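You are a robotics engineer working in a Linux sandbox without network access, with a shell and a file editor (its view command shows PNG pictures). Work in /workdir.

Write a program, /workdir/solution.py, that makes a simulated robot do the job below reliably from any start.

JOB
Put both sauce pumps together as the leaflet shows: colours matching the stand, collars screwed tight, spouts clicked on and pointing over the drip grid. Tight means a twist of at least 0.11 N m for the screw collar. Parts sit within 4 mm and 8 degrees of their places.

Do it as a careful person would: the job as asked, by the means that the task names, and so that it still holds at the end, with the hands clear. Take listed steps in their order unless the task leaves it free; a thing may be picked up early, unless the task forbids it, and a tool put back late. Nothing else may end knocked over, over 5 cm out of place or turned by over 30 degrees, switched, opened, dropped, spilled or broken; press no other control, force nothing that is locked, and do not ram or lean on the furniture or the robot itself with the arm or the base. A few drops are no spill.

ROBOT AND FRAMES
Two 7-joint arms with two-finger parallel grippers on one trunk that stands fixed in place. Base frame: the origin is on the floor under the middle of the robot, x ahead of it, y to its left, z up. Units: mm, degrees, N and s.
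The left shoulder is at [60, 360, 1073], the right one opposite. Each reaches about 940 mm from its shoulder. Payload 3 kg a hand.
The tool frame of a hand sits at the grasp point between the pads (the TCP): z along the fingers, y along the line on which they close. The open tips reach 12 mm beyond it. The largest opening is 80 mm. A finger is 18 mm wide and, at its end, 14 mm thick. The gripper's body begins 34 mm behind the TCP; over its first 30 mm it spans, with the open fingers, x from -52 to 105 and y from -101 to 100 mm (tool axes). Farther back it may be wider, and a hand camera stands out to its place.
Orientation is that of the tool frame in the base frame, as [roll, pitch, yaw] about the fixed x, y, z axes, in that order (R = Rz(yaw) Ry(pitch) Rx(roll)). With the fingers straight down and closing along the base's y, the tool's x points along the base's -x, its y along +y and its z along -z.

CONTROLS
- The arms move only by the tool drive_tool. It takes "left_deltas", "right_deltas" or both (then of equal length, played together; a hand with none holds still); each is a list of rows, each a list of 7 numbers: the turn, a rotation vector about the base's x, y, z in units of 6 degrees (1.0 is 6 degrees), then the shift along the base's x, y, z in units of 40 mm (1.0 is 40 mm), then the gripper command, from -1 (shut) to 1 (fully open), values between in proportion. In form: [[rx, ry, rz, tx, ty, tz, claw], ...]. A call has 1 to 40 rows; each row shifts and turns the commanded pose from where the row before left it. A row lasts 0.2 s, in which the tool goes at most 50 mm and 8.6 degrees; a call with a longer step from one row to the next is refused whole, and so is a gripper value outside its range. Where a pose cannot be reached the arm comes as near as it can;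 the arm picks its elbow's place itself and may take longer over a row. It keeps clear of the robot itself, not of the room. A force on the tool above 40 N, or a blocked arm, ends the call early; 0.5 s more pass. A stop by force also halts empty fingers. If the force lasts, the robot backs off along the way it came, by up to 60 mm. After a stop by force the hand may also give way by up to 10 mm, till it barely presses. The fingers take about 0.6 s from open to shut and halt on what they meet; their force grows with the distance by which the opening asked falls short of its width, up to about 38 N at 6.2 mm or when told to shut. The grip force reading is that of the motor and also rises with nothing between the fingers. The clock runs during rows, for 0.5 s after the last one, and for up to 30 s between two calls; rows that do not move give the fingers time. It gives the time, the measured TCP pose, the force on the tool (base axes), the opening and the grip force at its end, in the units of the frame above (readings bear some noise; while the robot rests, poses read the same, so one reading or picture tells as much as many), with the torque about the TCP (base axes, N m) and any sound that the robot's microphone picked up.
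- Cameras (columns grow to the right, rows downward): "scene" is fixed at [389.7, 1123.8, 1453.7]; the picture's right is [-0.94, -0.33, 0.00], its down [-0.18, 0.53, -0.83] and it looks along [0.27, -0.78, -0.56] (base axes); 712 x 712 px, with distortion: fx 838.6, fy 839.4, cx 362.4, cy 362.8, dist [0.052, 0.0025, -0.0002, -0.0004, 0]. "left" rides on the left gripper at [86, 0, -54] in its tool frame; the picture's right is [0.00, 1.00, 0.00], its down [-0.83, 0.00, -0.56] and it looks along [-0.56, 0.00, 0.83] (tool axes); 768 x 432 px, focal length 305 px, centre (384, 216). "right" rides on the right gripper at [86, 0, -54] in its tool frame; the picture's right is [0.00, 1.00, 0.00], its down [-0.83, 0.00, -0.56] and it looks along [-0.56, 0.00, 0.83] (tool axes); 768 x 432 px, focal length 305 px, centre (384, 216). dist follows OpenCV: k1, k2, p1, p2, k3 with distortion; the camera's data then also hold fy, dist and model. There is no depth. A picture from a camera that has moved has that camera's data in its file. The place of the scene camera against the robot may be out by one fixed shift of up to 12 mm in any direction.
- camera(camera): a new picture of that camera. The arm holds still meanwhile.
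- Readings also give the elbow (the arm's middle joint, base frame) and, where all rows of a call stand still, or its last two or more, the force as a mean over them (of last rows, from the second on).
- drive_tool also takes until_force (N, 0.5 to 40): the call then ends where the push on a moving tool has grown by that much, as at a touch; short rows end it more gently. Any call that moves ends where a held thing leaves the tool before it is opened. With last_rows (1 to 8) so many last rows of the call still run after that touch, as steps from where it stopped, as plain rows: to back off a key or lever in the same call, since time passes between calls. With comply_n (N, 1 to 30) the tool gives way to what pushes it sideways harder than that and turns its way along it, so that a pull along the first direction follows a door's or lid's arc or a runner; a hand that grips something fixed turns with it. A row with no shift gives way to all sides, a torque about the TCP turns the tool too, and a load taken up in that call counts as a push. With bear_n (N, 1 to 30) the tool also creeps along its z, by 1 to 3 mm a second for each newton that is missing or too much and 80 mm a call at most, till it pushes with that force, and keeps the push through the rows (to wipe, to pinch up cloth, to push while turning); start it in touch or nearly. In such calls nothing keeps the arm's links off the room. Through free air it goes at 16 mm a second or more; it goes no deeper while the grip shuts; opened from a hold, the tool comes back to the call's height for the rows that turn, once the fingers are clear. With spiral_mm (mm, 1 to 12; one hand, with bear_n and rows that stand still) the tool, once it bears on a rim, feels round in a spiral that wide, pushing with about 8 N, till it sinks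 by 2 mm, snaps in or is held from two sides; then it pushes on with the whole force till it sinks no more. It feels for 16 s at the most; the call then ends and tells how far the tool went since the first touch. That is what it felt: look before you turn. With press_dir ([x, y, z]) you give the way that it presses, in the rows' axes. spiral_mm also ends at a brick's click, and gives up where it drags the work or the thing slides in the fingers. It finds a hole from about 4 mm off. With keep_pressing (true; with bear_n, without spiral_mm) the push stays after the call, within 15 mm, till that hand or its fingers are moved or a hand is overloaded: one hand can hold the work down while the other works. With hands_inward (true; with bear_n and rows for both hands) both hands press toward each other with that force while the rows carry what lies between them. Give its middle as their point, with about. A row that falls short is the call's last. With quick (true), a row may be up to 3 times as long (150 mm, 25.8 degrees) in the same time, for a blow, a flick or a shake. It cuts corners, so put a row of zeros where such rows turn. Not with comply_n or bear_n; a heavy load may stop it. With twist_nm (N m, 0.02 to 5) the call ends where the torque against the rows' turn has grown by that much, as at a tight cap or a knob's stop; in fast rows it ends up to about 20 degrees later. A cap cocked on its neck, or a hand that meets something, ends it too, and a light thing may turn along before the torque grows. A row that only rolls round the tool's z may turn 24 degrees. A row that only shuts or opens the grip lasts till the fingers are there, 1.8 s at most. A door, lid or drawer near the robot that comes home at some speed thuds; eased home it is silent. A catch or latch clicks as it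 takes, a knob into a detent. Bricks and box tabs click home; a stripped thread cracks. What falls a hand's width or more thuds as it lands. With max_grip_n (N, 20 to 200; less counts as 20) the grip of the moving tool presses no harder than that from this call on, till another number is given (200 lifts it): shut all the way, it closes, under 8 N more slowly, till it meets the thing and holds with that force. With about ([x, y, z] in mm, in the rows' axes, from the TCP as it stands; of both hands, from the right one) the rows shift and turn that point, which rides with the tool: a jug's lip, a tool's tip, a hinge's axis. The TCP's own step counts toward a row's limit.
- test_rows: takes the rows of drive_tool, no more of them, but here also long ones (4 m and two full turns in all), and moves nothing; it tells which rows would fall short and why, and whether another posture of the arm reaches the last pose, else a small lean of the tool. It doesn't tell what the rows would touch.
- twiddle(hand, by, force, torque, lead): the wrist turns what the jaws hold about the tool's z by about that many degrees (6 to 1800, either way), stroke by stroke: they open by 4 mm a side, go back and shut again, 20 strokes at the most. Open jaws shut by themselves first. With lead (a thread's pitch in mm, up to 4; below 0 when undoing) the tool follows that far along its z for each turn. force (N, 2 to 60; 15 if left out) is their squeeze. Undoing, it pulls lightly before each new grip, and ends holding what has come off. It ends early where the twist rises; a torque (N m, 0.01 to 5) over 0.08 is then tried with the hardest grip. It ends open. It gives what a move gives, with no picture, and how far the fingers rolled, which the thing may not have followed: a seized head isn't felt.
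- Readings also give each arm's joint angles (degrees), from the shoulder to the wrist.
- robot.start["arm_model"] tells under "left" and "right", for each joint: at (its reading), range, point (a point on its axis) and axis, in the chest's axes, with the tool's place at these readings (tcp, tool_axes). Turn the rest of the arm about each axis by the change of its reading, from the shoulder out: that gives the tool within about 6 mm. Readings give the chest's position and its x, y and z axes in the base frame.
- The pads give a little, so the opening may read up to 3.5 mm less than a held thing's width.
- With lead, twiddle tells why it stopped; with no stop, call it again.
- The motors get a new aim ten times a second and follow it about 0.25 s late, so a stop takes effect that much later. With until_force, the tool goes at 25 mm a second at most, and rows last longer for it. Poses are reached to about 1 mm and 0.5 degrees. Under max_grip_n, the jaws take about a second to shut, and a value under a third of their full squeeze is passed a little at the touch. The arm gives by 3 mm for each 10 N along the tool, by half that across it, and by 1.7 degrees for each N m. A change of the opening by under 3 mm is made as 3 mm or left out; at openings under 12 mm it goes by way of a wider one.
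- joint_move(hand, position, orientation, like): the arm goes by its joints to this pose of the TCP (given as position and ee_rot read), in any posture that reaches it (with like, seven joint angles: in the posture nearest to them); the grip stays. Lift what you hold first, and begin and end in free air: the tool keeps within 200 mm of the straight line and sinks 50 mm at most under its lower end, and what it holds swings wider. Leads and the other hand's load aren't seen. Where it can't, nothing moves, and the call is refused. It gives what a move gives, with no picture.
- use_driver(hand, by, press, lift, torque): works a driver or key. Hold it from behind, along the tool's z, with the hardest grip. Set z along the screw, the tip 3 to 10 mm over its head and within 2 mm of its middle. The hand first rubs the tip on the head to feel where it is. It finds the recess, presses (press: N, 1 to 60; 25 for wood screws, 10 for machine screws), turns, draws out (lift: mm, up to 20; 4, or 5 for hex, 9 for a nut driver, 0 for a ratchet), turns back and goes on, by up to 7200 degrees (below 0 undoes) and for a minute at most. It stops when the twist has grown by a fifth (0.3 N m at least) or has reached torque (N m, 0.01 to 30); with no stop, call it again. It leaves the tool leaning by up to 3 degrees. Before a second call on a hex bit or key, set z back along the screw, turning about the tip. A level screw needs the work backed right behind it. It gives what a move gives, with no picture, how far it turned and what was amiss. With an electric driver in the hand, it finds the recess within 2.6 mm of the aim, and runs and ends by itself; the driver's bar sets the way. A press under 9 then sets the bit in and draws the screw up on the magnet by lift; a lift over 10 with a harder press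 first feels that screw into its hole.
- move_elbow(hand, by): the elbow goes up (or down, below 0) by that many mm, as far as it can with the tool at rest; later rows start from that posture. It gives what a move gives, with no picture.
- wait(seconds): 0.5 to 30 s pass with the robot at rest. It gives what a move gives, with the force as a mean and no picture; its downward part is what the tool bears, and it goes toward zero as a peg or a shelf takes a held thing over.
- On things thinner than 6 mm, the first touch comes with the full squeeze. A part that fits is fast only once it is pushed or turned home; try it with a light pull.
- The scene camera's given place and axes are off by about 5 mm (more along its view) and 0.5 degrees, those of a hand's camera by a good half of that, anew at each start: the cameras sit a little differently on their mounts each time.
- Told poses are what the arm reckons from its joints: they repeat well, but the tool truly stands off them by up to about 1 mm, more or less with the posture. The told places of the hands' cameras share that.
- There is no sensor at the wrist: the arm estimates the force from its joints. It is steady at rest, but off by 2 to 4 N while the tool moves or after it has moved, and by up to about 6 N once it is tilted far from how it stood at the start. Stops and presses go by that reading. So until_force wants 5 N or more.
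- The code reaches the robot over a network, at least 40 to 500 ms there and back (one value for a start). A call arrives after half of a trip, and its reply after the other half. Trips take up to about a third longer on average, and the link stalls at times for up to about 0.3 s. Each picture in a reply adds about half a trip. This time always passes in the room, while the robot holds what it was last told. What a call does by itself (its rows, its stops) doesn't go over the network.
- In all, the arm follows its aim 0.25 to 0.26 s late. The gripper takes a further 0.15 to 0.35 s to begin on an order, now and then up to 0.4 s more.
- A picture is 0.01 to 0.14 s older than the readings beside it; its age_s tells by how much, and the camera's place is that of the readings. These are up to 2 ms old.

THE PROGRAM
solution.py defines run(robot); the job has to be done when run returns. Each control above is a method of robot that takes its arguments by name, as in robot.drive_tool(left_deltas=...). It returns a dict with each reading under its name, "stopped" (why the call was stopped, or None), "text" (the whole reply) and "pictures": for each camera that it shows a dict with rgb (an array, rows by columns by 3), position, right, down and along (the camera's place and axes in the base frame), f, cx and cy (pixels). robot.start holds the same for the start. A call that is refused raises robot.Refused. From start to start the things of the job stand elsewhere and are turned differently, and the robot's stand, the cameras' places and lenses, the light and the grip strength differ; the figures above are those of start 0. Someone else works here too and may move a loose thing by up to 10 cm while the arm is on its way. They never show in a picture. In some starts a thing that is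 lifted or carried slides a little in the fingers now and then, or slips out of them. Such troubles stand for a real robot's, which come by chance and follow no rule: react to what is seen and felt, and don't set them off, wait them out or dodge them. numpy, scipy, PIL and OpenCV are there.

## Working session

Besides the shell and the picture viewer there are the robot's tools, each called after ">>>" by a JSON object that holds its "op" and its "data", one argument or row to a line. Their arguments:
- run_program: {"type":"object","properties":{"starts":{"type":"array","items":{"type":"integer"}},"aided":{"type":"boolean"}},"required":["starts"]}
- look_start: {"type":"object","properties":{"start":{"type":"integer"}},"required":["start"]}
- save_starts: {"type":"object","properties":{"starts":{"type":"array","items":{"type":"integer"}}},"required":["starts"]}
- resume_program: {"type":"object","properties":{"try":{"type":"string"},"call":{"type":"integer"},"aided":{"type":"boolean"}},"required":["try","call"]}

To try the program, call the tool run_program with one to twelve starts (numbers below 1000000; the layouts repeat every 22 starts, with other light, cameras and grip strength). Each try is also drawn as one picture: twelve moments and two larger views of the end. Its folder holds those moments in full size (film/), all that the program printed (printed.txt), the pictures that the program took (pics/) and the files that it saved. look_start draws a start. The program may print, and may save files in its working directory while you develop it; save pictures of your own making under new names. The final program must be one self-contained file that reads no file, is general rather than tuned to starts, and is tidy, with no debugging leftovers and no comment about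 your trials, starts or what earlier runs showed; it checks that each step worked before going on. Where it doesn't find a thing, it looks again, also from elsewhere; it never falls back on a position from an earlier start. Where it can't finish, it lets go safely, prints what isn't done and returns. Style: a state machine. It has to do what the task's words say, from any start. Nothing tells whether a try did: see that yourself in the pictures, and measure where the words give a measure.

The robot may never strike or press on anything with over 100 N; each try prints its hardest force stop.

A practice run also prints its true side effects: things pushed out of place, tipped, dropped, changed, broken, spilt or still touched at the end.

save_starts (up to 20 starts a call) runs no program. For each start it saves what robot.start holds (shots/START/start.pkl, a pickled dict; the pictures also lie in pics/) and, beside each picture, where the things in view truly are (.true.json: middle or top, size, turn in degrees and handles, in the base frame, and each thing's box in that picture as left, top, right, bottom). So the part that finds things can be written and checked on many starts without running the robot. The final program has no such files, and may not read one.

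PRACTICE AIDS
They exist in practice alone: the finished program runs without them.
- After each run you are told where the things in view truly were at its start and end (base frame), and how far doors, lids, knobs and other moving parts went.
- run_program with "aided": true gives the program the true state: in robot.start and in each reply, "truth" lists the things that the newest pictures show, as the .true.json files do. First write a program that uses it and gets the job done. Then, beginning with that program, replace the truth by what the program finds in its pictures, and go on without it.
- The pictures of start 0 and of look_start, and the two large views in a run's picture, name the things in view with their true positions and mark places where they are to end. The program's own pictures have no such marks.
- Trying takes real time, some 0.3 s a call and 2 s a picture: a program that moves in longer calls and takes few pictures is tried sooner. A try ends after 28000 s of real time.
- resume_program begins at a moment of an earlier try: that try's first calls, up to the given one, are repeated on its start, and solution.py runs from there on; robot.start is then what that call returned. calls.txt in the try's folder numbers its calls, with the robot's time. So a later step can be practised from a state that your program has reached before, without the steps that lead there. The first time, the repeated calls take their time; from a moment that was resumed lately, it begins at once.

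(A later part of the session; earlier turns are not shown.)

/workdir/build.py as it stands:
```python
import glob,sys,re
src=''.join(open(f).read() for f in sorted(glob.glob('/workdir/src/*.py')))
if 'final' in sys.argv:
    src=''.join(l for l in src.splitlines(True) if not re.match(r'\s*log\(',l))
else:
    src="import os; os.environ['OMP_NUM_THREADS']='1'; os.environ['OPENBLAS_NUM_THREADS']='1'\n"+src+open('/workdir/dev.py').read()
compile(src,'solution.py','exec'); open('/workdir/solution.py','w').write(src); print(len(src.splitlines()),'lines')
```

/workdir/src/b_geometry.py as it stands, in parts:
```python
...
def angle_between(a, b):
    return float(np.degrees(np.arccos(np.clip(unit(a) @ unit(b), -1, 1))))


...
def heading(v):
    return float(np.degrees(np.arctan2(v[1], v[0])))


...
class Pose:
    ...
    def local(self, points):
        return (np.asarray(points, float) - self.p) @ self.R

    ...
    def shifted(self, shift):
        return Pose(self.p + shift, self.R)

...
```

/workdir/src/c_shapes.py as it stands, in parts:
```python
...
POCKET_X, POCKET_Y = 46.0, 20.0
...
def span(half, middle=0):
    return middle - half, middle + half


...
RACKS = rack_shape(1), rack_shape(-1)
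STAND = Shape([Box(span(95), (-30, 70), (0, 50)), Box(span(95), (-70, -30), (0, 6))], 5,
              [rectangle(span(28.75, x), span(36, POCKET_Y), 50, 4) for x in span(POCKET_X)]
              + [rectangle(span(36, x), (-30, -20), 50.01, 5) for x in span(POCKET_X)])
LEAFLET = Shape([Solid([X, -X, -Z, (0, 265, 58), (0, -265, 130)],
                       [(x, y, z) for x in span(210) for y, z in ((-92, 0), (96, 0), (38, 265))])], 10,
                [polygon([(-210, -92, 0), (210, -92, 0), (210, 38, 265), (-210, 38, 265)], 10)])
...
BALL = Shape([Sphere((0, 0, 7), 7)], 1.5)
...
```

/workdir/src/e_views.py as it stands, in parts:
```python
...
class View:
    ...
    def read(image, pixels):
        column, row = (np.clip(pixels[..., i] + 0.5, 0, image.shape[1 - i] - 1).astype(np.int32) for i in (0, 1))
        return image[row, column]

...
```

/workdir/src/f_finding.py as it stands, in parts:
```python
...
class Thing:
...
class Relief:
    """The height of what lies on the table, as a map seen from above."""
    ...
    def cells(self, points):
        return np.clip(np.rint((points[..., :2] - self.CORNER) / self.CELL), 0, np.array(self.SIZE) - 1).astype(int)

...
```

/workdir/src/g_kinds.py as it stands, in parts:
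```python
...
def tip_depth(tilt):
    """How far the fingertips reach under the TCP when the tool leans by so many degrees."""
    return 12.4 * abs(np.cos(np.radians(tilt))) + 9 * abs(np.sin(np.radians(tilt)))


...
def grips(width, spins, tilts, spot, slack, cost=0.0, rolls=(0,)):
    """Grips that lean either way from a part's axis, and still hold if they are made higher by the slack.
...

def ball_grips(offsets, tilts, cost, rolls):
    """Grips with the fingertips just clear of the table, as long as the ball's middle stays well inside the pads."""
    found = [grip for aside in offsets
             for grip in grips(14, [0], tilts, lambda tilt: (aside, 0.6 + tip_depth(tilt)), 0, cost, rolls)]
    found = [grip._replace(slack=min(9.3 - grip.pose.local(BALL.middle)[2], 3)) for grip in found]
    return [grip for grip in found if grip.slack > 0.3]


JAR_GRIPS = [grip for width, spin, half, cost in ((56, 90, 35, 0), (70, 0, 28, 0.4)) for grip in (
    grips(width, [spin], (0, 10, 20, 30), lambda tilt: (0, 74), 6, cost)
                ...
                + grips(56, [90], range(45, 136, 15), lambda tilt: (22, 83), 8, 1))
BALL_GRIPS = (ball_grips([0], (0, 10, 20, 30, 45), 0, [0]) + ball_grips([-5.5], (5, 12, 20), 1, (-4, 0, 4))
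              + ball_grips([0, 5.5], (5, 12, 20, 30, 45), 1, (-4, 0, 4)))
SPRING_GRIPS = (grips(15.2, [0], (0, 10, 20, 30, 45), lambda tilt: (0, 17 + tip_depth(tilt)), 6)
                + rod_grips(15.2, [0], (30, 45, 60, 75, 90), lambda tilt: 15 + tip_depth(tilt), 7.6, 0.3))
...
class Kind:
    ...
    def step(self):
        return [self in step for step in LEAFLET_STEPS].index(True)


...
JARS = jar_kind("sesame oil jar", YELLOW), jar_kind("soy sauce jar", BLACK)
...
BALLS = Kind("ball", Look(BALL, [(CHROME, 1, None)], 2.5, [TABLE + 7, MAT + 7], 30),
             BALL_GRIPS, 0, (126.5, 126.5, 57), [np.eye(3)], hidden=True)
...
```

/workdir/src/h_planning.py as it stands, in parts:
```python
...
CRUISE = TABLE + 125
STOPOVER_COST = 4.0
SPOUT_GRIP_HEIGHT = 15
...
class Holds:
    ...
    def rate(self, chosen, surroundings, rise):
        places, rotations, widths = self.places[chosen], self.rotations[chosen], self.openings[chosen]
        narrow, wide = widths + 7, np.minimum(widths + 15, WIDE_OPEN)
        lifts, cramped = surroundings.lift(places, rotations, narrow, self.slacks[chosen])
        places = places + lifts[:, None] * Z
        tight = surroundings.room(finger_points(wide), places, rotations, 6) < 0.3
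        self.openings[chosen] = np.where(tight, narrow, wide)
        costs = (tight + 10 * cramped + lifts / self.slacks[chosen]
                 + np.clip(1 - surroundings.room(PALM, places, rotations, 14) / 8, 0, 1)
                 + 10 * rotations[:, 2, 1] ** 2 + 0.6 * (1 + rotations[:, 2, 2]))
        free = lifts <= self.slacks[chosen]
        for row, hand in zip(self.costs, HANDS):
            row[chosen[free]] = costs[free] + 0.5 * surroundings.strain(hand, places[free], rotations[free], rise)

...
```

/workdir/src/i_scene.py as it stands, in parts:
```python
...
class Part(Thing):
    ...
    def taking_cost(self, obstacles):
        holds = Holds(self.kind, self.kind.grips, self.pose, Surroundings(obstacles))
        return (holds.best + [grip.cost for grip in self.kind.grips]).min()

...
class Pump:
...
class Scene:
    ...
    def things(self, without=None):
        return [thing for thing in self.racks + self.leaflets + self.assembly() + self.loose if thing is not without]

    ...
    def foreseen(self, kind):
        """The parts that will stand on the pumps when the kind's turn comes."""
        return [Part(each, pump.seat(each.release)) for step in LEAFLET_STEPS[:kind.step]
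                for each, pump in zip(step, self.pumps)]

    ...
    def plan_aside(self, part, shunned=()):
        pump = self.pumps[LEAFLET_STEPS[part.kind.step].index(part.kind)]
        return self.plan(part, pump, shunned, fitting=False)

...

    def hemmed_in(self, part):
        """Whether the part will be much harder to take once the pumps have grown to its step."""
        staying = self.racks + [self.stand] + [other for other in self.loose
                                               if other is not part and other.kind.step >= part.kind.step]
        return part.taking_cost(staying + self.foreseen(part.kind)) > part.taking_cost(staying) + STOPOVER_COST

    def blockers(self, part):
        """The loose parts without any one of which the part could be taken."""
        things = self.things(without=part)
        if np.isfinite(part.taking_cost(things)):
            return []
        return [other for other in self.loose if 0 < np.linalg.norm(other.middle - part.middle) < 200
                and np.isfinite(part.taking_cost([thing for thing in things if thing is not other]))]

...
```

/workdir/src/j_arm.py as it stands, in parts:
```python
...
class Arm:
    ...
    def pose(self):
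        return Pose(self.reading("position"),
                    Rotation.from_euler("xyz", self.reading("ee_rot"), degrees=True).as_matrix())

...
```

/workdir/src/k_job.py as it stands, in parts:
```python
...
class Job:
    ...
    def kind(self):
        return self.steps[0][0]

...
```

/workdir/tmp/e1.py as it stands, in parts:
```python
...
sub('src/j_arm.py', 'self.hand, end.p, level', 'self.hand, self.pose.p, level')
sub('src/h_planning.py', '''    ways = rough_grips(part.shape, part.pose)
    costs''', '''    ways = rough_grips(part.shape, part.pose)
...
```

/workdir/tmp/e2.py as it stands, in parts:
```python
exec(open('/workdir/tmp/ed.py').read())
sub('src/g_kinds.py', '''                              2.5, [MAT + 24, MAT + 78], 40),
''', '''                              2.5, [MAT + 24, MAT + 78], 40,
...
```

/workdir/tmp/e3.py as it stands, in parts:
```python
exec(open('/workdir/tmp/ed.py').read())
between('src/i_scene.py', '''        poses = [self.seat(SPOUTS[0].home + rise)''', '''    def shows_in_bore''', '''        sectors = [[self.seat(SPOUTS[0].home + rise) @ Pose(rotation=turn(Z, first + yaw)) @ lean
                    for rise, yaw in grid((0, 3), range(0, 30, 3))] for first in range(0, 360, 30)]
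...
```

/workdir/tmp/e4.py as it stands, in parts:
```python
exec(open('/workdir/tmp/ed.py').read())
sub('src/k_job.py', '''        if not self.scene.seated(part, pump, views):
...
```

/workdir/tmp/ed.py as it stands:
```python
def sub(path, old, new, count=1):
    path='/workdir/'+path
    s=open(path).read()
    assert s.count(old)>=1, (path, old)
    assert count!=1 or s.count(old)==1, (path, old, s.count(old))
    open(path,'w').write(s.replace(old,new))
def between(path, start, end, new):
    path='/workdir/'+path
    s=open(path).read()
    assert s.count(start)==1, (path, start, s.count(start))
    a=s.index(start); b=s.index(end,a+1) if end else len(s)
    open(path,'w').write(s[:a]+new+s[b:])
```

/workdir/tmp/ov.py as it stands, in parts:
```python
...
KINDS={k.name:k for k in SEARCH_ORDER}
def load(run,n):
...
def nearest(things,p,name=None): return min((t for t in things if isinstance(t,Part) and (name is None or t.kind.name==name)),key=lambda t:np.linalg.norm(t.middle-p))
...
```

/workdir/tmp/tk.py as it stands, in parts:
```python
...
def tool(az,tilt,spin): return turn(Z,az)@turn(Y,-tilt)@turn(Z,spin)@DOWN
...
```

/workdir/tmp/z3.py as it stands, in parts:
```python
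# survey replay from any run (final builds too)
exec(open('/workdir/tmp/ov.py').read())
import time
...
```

```bash
cd /workdir && cat > tmp/z5.py <<'E'
exec(open('/workdir/tmp/ov.py').read())
def undump(d):
    sc=Scene(); sc.table=d['table']; sc.racks=[Thing(RACKS[i],Pose(p,R)) for i,p,R in d['racks']]; sc.stand=Thing(STAND,Pose(*d['stand']))
    sc.leaflets=[Thing(LEAFLET,Pose(*x)) for x in d['leaf']]; sc.loose=[Part(KINDS[n],Pose(p,R)) for n,p,R in d['loose']]
    sc.pumps=[Pump(sc.stand,x) for x in span(POCKET_X)]; return sc
if len(sys.argv)>1:
  for L in list(range(22))[int(sys.argv[1])::2]:
    sc=undump(pickle.load(open(f'/workdir/tmp/scene{L}.pkl','rb')))
    for part in sc.loose:
        staying = sc.racks + [sc.stand] + [o for o in sc.loose if o is not part and o.kind.step >= part.kind.step]
        later=staying+sc.foreseen(part.kind); p0=part.pose
        a,b=part.taking_cost(staying),part.taking_cost(later)
        if b>2:
            res=[]
            for d in ((1.5,0),(-1.5,0),(0,1.5),(0,-1.5)):
                part.pose=p0.shifted(np.r_[d,0]); res.append((round(float(part.taking_cost(staying)),1),round(float(part.taking_cost(later)),1)))
            part.pose=p0
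            print(L,part.kind.name,part.middle,round(angle_between(p0.axis,Z)),(round(float(a),1),round(float(b),1)),res,flush=True)
E
(python tmp/z5.py 0 > tmp/z5a.txt 2>&1 &); python tmp/z5.py 1 > tmp/z5b.txt 2>&1; sleep 15; cat tmp/z5a.txt tmp/z5b.txt | sort -n
```

```text
1 sesame oil spout [718.6 384.6 755.5] 24 (2.8, 2.8) [(2.8, 2.8), (2.8, 2.8), (2.8, 2.8), (3.8, 3.8)]
2 barrel [846.9  47.9 765.9] 75 (2.4, 2.4) [(2.4, 2.4), (2.2, 2.4), (2.4, 2.4), (2.4, 2.4)]
3 barrel [826.3  97.7 767.8] 73 (0.5, 2.8) [(0.5, 3.0), (0.5, 2.6), (0.5, 3.0), (0.5, 1.9)]
4 sesame oil spout [641.1 368.6 757.5] 30 (3.4, 3.4) [(3.4, 3.4), (3.4, 3.4), (3.4, 3.4), (3.4, 3.4)]
5 sesame oil jar [951.9 541.4 789. ] 13 (2.4, 2.4) [(2.6, 2.6), (2.3, 2.3), (2.5, 2.5), (2.4, 2.4)]
6 barrel [862.7 -17.6 768. ] 73 (5.0, 5.0) [(5.0, 5.0), (5.0, 5.0), (5.0, 5.0), (5.0, 5.0)]
8 soy sauce spout [701.9  -5.3 755.6] 29 (4.2, 4.2) [(4.3, 4.3), (4.2, 4.2), (4.3, 4.3), (4.0, 4.2)]
9 barrel [ 874.2 -101.1  768. ] 73 (2.2, 2.2) [(2.2, 2.2), (2.2, 2.2), (2.9, 2.9), (2.2, 2.2)]
10 ball [737.  303.5 747. ] 0 (1.9, inf) [(1.9, inf), (2.9, inf), (1.9, inf), (3.0, inf)]
16 barrel [827.8 388.9 767.9] 73 (1.3, inf) [(1.7, inf), (1.3, inf), (1.3, 15.0), (1.3, inf)]
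16 sesame oil jar [935.9 594.5 792.1] 10 (2.7, 2.7) [(3.5, 3.5), (2.5, 2.5), (2.7, 2.7), (2.5, 2.5)]
17 ball [798.  48. 747.] 0 (13.4, inf) [(3.8, 13.4), (13.3, 13.3), (13.4, inf), (3.8, 13.4)]
18 barrel [806.4 -18.3 766.1] 75 (2.3, 2.7) [(2.4, 2.7), (2.2, 2.7), (2.3, 2.7), (2.3, 2.7)]
```

```bash
cd /workdir && grep -h "plan ball" runs/02[2-6]_*/log.txt | sed 's/err\[[^]]*\] T[0-9]* //' | awk '{$1="";$2="";print}' | grep -v "\[ 0\. 0\. 13\.\]" | cut -c1-150; python - <<'E'
exec(open('/workdir/tmp/ed.py').read())
between('src/g_kinds.py','def ball_grips','JAR_GRIPS','''def ball_grips(offsets, tilts, cost, rolls):
    """Grips with the fingertips just clear of the table, as long as the ball's middle stays well inside the pads."""
    found = [grip for aside in offsets
             for grip in grips(14, [0], tilts, lambda tilt: (aside, 0.6 + tip_depth(tilt)), 0, cost, rolls)]
    middles = [grip.pose.local(BALL.middle) for grip in found]
    return [grip._replace(slack=min(9.3 - z, 3)) for grip, (x, _, z) in zip(found, middles) if abs(x) < 6.3 and z < 9]


''')
between('src/g_kinds.py','BALL_GRIPS =','SPRING_GRIPS','''BALL_GRIPS = (ball_grips([0], (0, 10, 20, 30, 45), 0, [0])
              + ball_grips((-5.5, -3, 0, 5.5), (5, 12, 20, 30, 45), 1, (-4, 0, 4)))
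''')
sub('src/h_planning.py','STOPOVER_COST = 4.0','STOPOVER_COST, CRAMPED_COST = 4.0, 10.0')
sub('src/h_planning.py','tight + 10 * cramped','tight + CRAMPED_COST * cramped')
between('src/i_scene.py','    def hemmed_in','    def blockers','''    def hemmed_in(self, part):
        """Whether the part's grip will be cramped, or much harder, once the pumps have grown to its step."""
        staying = self.racks + [self.stand] + [other for other in self.loose
                                               if other is not part and other.kind.step >= part.kind.step]
        later = part.taking_cost(staying + self.foreseen(part.kind))
        return later > min(part.taking_cost(staying) + STOPOVER_COST, CRAMPED_COST)

''')
E
sed -n '/^def ball_grips/,/^JAR_GRIPS/p' src/g_kinds.py | head -12
cat > tmp/z6.py <<'E'
import sys; sys.argv=sys.argv[:1]
exec(open('/workdir/tmp/z5.py').read())
print(len(BALLS.grips))
for f,at in (('s259',(798,47)),('scene10',(737,303))):
    sc=undump(pickle.load(open(f'/workdir/tmp/{f}.pkl','rb')))
    ball=nearest(sc.loose,np.array([*at,747.]),'ball')
    staying = sc.racks + [sc.stand] + [o for o in sc.loose if o is not ball and o.kind.step >= ball.kind.step]
    for dx in (-2,-1,0,1,2):
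        row=[]
        for dy in (-2,-1,0,1,2):
            ball.pose=Pose((at[0]+dx,at[1]+dy,740)); row.append((round(ball.taking_cost(staying),1),round(ball.taking_cost(staying+sc.foreseen(BALLS)),1)))
        print(dx,[(float(a),float(b)) for a,b in row])
    ball.pose=Pose((*at,740)); t=sc.plan_aside(ball); print(t.cost,t.hand,t.grip.pose.p,t.grip.pose.local(BALL.middle),t.tool.p,t.tool.R,t.opening,t.grip.slack)
E
python tmp/z6.py
```

```text
  plan ball@[ 759.5 -242. 755. ] T0.0 right 1.01 [ 0. 0. 15.3] 20.00 20.00 False 29.00 None
  plan ball@[777.5 569.5 755. ] T0.0 left 0.33 [ 0. 0. 14.4] 10.00 10.00 False 29.00 None
  plan ball@[799.5 48.5 747. ] T0.0 left 7.82 [ 5.5 0. 13.7] 5.00 5.00 False 29.00 [680. -28. 748.]
  plan ball@[798.5 47.5 747. ] T0.0 left 7.81 [ 5.5 0. 13.7] 5.00 5.00 False 29.00 [680. -28. 748.]
  plan ball@[798.5 48. 747. ] T0.0 left 17.67 [ 5.5 0. 13.7] 5.00 5.00 False 29.00 [680. -28. 748.]
  plan ball@[798.5 48. 747. ] T0.0 left 17.67 [ 5.5 0. 13.7] 5.00 5.00 False 29.00 [680. -28. 748.]
  plan ball@[798.5 48. 747. ] T0.0 left 17.67 [ 5.5 0. 13.7] 5.00 5.00 False 29.00 [680. -28. 748.]
  plan ball@[798. 48. 747.] T0.0 left 17.63 [ 5.5 0. 13.7] 5.00 5.00 False 29.00 [680. -28. 748.]
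  plan ball@[798.5 48. 747. ] T0.0 left 17.67 [ 5.5 0. 13.7] 5.00 5.00 False 29.00 [680. -28. 748.]
  plan ball@[798.5 48. 747. ] T0.0 left 17.67 [ 5.5 0. 13.7] 5.00 5.00 False 29.00 [680. -28. 748.]
  plan ball@[798. 48. 747.] T0.0 left 17.63 [ 5.5 0. 13.7] 5.00 5.00 False 29.00 [680. -28. 748.]
  plan ball@[798.5 48. 747. ] T0.0 left 17.67 [ 5.5 0. 13.7] 5.00 5.00 False 29.00 [680. -28. 748.]
  plan ball@[798. 48. 747.] T0.0 left 17.63 [ 5.5 0. 13.7] 5.00 5.00 False 29.00 [680. -28. 748.]
  plan ball@[798.5 48. 747. ] T0.0 left 17.67 [ 5.5 0. 13.7] 5.00 5.00 False 29.00 [680. -28. 748.]
  plan ball@[798.5 48. 747. ] T0.0 left 17.67 [ 5.5 0. 13.7] 5.00 5.00 False 29.00 [680. -28. 748.]
  plan ball@[798. 48. 747.] T0.0 left 17.63 [ 5.5 0. 13.7] 5.00 5.00 False 29.00 [680. -28. 748.]
  plan ball@[798. 48. 747.] T0.0 left 17.63 [ 5.5 0. 13.7] 5.00 5.00 False 29.00 [680. -28. 748.]
  plan ball@[798.5 48. 747. ] T0.0 left 17.67 [ 5.5 0. 13.7] 5.00 5.00 False 29.00 [680. -28. 748.]
  plan ball@[798.5 48. 747. ] T0.0 left 17.67 [ 5.5 0. 13.7] 5.00 5.00 False 29.00 [680. -28. 748.]
  plan ball@[ 771.5 -110.5 755. ] T0.0 right 1.15 [ 0. 0. 15.3] 20.00 20.00 False 29.00 None
  plan ball@[634.5 2.5 755. ] T0.0 left 0.07 [ 0. 0. 14.4] 10.00 10.00 False 29.00 None
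  plan ball@[636. 4. 755.] T0.0 left 0.07 [ 0. 0. 14.4] 10.00 10.00 False 29.00 None
  plan ball@[738. 303.5 747. ] T0.0 left 5.92 [-5.5 0. 14.6] 12.00 12.00 False 29.00 [680. 2. 748.]
  plan ball@[705. 41. 747.] T0.0 left 0.64 [ 0. 0. 15.8] 30.00 30.00 False 29.00 None
  plan ball@[798.5 47.5 747. ] T0.0 left 7.81 [ 5.5 0. 13.7] 5.00 5.00 False 29.00 [684. -28. 748.]
  plan ball@[742.5 454.4 755. ] T0.0 left 0.14 [ 0. 0. 14.4] 10.00 10.00 False 29.00 None
  plan ball@[725. -92.5 755. ] T0.0 left 0.14 [ 0. 0. 14.4] 10.00 10.00 False 29.00 None
  plan ball@[790. 444. 755.] T0.0 left 1.08 [ 0. 0. 14.4] 10.00 10.00 False 29.00 None
  plan ball@[770.5 -55. 755. ] T0.0 right 1.71 [ 0. 0. 15.8] 30.00 30.00 False 29.00 None
  plan ball@[708.5 460. 755. ] T0.0 left 0.07 [ 0. 0. 14.4] 10.00 10.00 False 29.00 None
  plan ball@[ 770.5 -111.5 755. ] T0.0 right 0.51 [ 0. 0. 15.3] 20.00 20.00 False 29.00 None
  plan ball@[ 712.5 -116. 755. ] T0.0 left 0.23 [ 0. 0. 14.4] 10.00 10.00 False 29.00 None
  plan ball@[589.5 477.5 755. ] T0.0 left 0.24 [ 0. 0. 15.3] 20.00 20.00 False 29.00 None
  plan ball@[587. 481. 747.] T0.0 left 1.63 [ 5.5 0. 15.3] 20.00 20.00 False 29.00 None
  plan ball@[ 679. -292. 753.] T0.0 right 1.31 [ 0. 0. 14.4] 10.00 10.00 False 21.00 None
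  plan ball@[737. 304.5 747. ] T0.0 left 6.04 [-5.5 0. 14.6] 12.00 12.00 False 29.00 [678. 2. 748.]
  plan ball@[704.5 41. 747. ] T0.0 left 1.25 [-5.5 0. 15.3] 20.00 20.00 False 29.00 None
  plan ball@[ 758.5 -241.5 755. ] T0.0 right 0.55 [ 0. 0. 15.3] 20.00 20.00 False 29.00 None
  plan ball@[777. 569.5 755. ] T0.0 left 0.09 [ 0. 0. 14.4] 10.00 10.00 False 29.00 None
  plan ball@[799. 47.5 747. ] T0.0 left 7.85 [ 5.5 0. 13.7] 5.00 5.00 False 29.00 [684. -28. 748.]
  plan ball@[781.5 508.5 755. ] T0.0 left 0.10 [ 0. 0. 14.4] 10.00 10.00 False 29.00 None
  plan ball@[725. -92. 755.] T0.0 left 0.14 [ 0. 0. 14.4] 10.00 10.00 False 29.00 None
  plan ball@[789.5 444.5 755. ] T0.0 left 0.80 [ 0. 0. 15.3] 20.00 20.00 False 29.00 None
  plan ball@[770. -54.5 755. ] T0.0 left 1.80 [ 0. 0. 14.4] 10.00 10.00 False 29.00 None
  plan ball@[ 653. -180. 755.] T0.0 left 0.09 [ 0. 0. 14.4] 10.00 10.00 False 29.00 None
  plan ball@[ 771. -111.5 755. ] T0.0 right 0.38 [ 0. 0. 15.3] 20.00 20.00 False 29.00 None
  plan ball@[634. 2.5 755. ] T0.0 left 0.11 [ 0. 0. 14.4] 10.00 10.00 False 29.00 None
  plan ball@[ 712. -116.5 755. ] T0.0 left 0.15 [ 0. 0. 14.4] 10.00 10.00 False 29.00 None
  plan ball@[588. 477.5 755. ] T0.0 left 0.24 [ 0. 0. 15.3] 20.00 20.00 False 29.00 None
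  plan ball@[587. 481. 747.] T0.0 left 1.61 [ 5.5 0. 15.3] 20.00 20.00 False 29.00 None
  plan ball@[ 679.5 -291.5 752.9] T0.0 right 1.31 [ 0. 0. 14.4] 10.00 10.00 False 21.00 None
  plan ball@[737. 303.5 747. ] T0.0 left 7.04 [-5.5 0. 14.6] 12.00 12.00 False 21.00 [676. 0. 748.]
  plan ball@[704.5 42. 747. ] T0.0 left 0.63 [ 0. 0. 15.8] 30.00 30.00 False 29.00 None
  plan ball@[782. 508.5 755. ] T0.0 left 0.76 [ 0. 0. 14.4] 10.00 10.00 False 29.00 None
  plan ball@[782. 508. 755.] T0.0 left 0.26 [ 0. 0. 14.4] 10.00 10.00 False 29.00 None
  plan ball@[781.5 509. 755. ] T0.0 left 0.10 [ 0. 0. 14.4] 10.00 10.00 False 29.00 None
def ball_grips(offsets, tilts, cost, rolls):
    """Grips with the fingertips just clear of the table, as long as the ball's middle stays well inside the pads."""
    found = [grip for aside in offsets
             for grip in grips(14, [0], tilts, lambda tilt: (aside, 0.6 + tip_depth(tilt)), 0, cost, rolls)]
    middles = [grip.pose.local(BALL.middle) for grip in found]
    return [grip._replace(slack=min(9.3 - z, 3)) for grip, (x, _, z) in zip(found, middles) if abs(x) < 6.3 and z < 9]


JAR_GRIPS = [grip for width, spin, half, cost in ((56, 90, 35, 0), (70, 0, 28, 0.4)) for grip in (
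75
-2 [(3.7, 4.6), (13.1, 13.1), (13.0, 13.0), (13.3, 13.3), (13.3, inf)]
-1 [(3.4, 13.1), (3.9, 13.1), (13.1, inf), (13.3, inf), (13.3, inf)]
0 [(3.4, 13.1), (3.8, 13.1), (5.5, inf), (13.4, inf), (13.4, inf)]
1 [(3.5, 4.8), (3.9, 13.1), (3.9, 13.4), (4.2, inf), (13.4, inf)]
2 [(3.6, 4.9), (3.5, 13.2), (4.4, 13.2), (4.3, 13.5), (13.4, inf)]
10.12965104224169 left [-5.5  0.  13.7] [-6.1  0.5  6.2] [800.8  42.2 753.7] [[ 0.5 -0.9  0.1]
 [-0.9 -0.5 -0. ]
 [ 0.1 -0.1 -1. ]] 29.0 3
-2 [(3.0, inf), (3.0, inf), (2.9, inf), (1.9, inf), (1.9, inf)]
-1 [(3.0, inf), (3.0, inf), (1.9, inf), (1.9, inf), (1.9, inf)]
0 [(3.0, inf), (3.0, inf), (1.9, inf), (1.9, inf), (1.9, inf)]
1 [(3.0, inf), (3.0, inf), (1.9, inf), (1.9, inf), (1.9, inf)]
2 [(3.0, inf), (3.0, inf), (1.9, inf), (1.9, inf), (1.9, inf)]
6.031286663758292 left [-5.5  0.  14.6] [-3.8  0.   8.6] [737.5 308.5 754.6] [[ 0.1  1.  -0. ]
 [ 1.  -0.1 -0.2]
 [-0.2  0.  -1. ]] 29.0 0.7223336139734524
```

```bash
cd /workdir && cat > tmp/z7.py <<'E'
import sys; sys.argv=sys.argv[:1]
exec(open('/workdir/tmp/z5.py').read())
sc=undump(pickle.load(open(f'/workdir/tmp/s259.pkl','rb')))
ball=nearest(sc.loose,np.array([798,47,747.]),'ball')
r=Relief(sc.things()); c=r.cells(ball.middle)
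h=r.heights[c[0]-75:c[0]+76,c[1]-75:c[1]+76][::-1,::-1]
im=cv2.applyColorMap(np.clip(np.sqrt(np.maximum(h-740,0))*24,0,255).astype(np.uint8),cv2.COLORMAP_TURBO); im=cv2.resize(im,None,fx=3,fy=3,interpolation=0)
f=pic_files=sorted(glob.glob(f'/workdir/runs/027_start259/pics/*.png'),key=lambda f:int(os.path.basename(f).split('_')[0]))
p=cv2.imread(f[-3]); p=cv2.resize(p,None,fx=453/432,fy=453/432)
cv2.imwrite('/workdir/tmp/m.png',np.hstack([im,p[:453]]))
for t in sc.racks: print(t.pose.p,heading(t.pose.R[:,0]),t.pose.local(ball.middle))
print(sc.stand.pose.local(ball.middle))
E
python tmp/z7.py
```

```text
[754.  451.7 740. ] -2.623706211074873 [  62.9 -401.7    7. ]
[ 758.1 -146.3  740. ] 0.04449707253736721 [ 40.6 193.8   7. ]
[117.5 -23.6   7. ]
```

View /workdir/tmp/m.png

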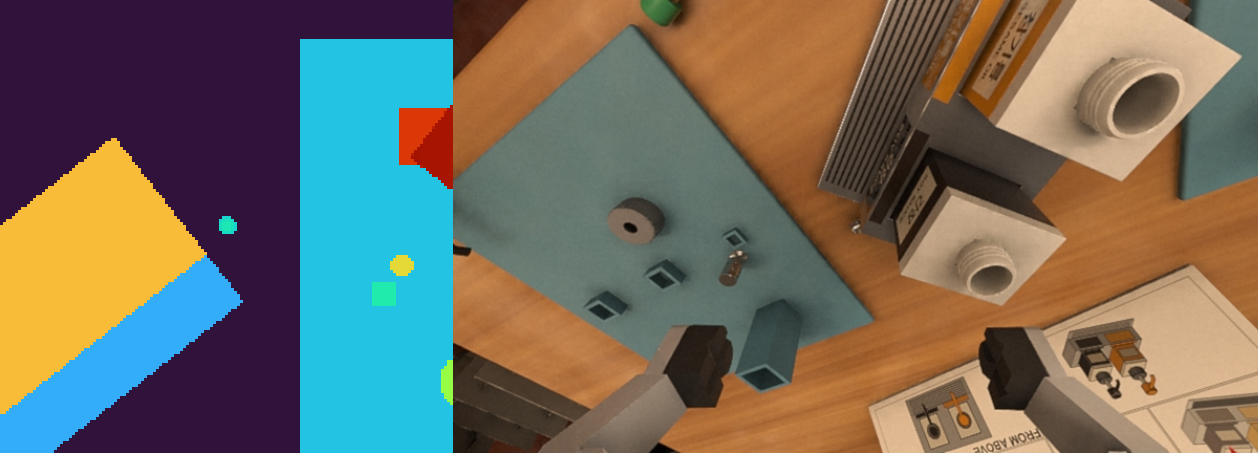

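```bash
cd /workdir && cat > tmp/z8.py <<'E'
import sys; sys.argv=sys.argv[:1]
exec(open('/workdir/tmp/z5.py').read())
for f in ['s259']+[f'scene{i}' for i in range(22)]:
    sc=undump(pickle.load(open(f'/workdir/tmp/{f}.pkl','rb')))
    e=[(p.kind.name,p.middle) for p in sc.loose if p.kind not in JARS and sc.hemmed_in(p)]
    if e: print(f,e)
E
python tmp/z8.py; python build.py
```

```text
s259 [('ball', array([798.5,  47.5, 747. ]))]
scene10 [('ball', array([737. , 303.5, 747. ]))]
scene16 [('barrel', array([827.8, 388.9, 767.9]))]
scene17 [('ball', array([798.,  48., 747.]))]
2330 lines
```

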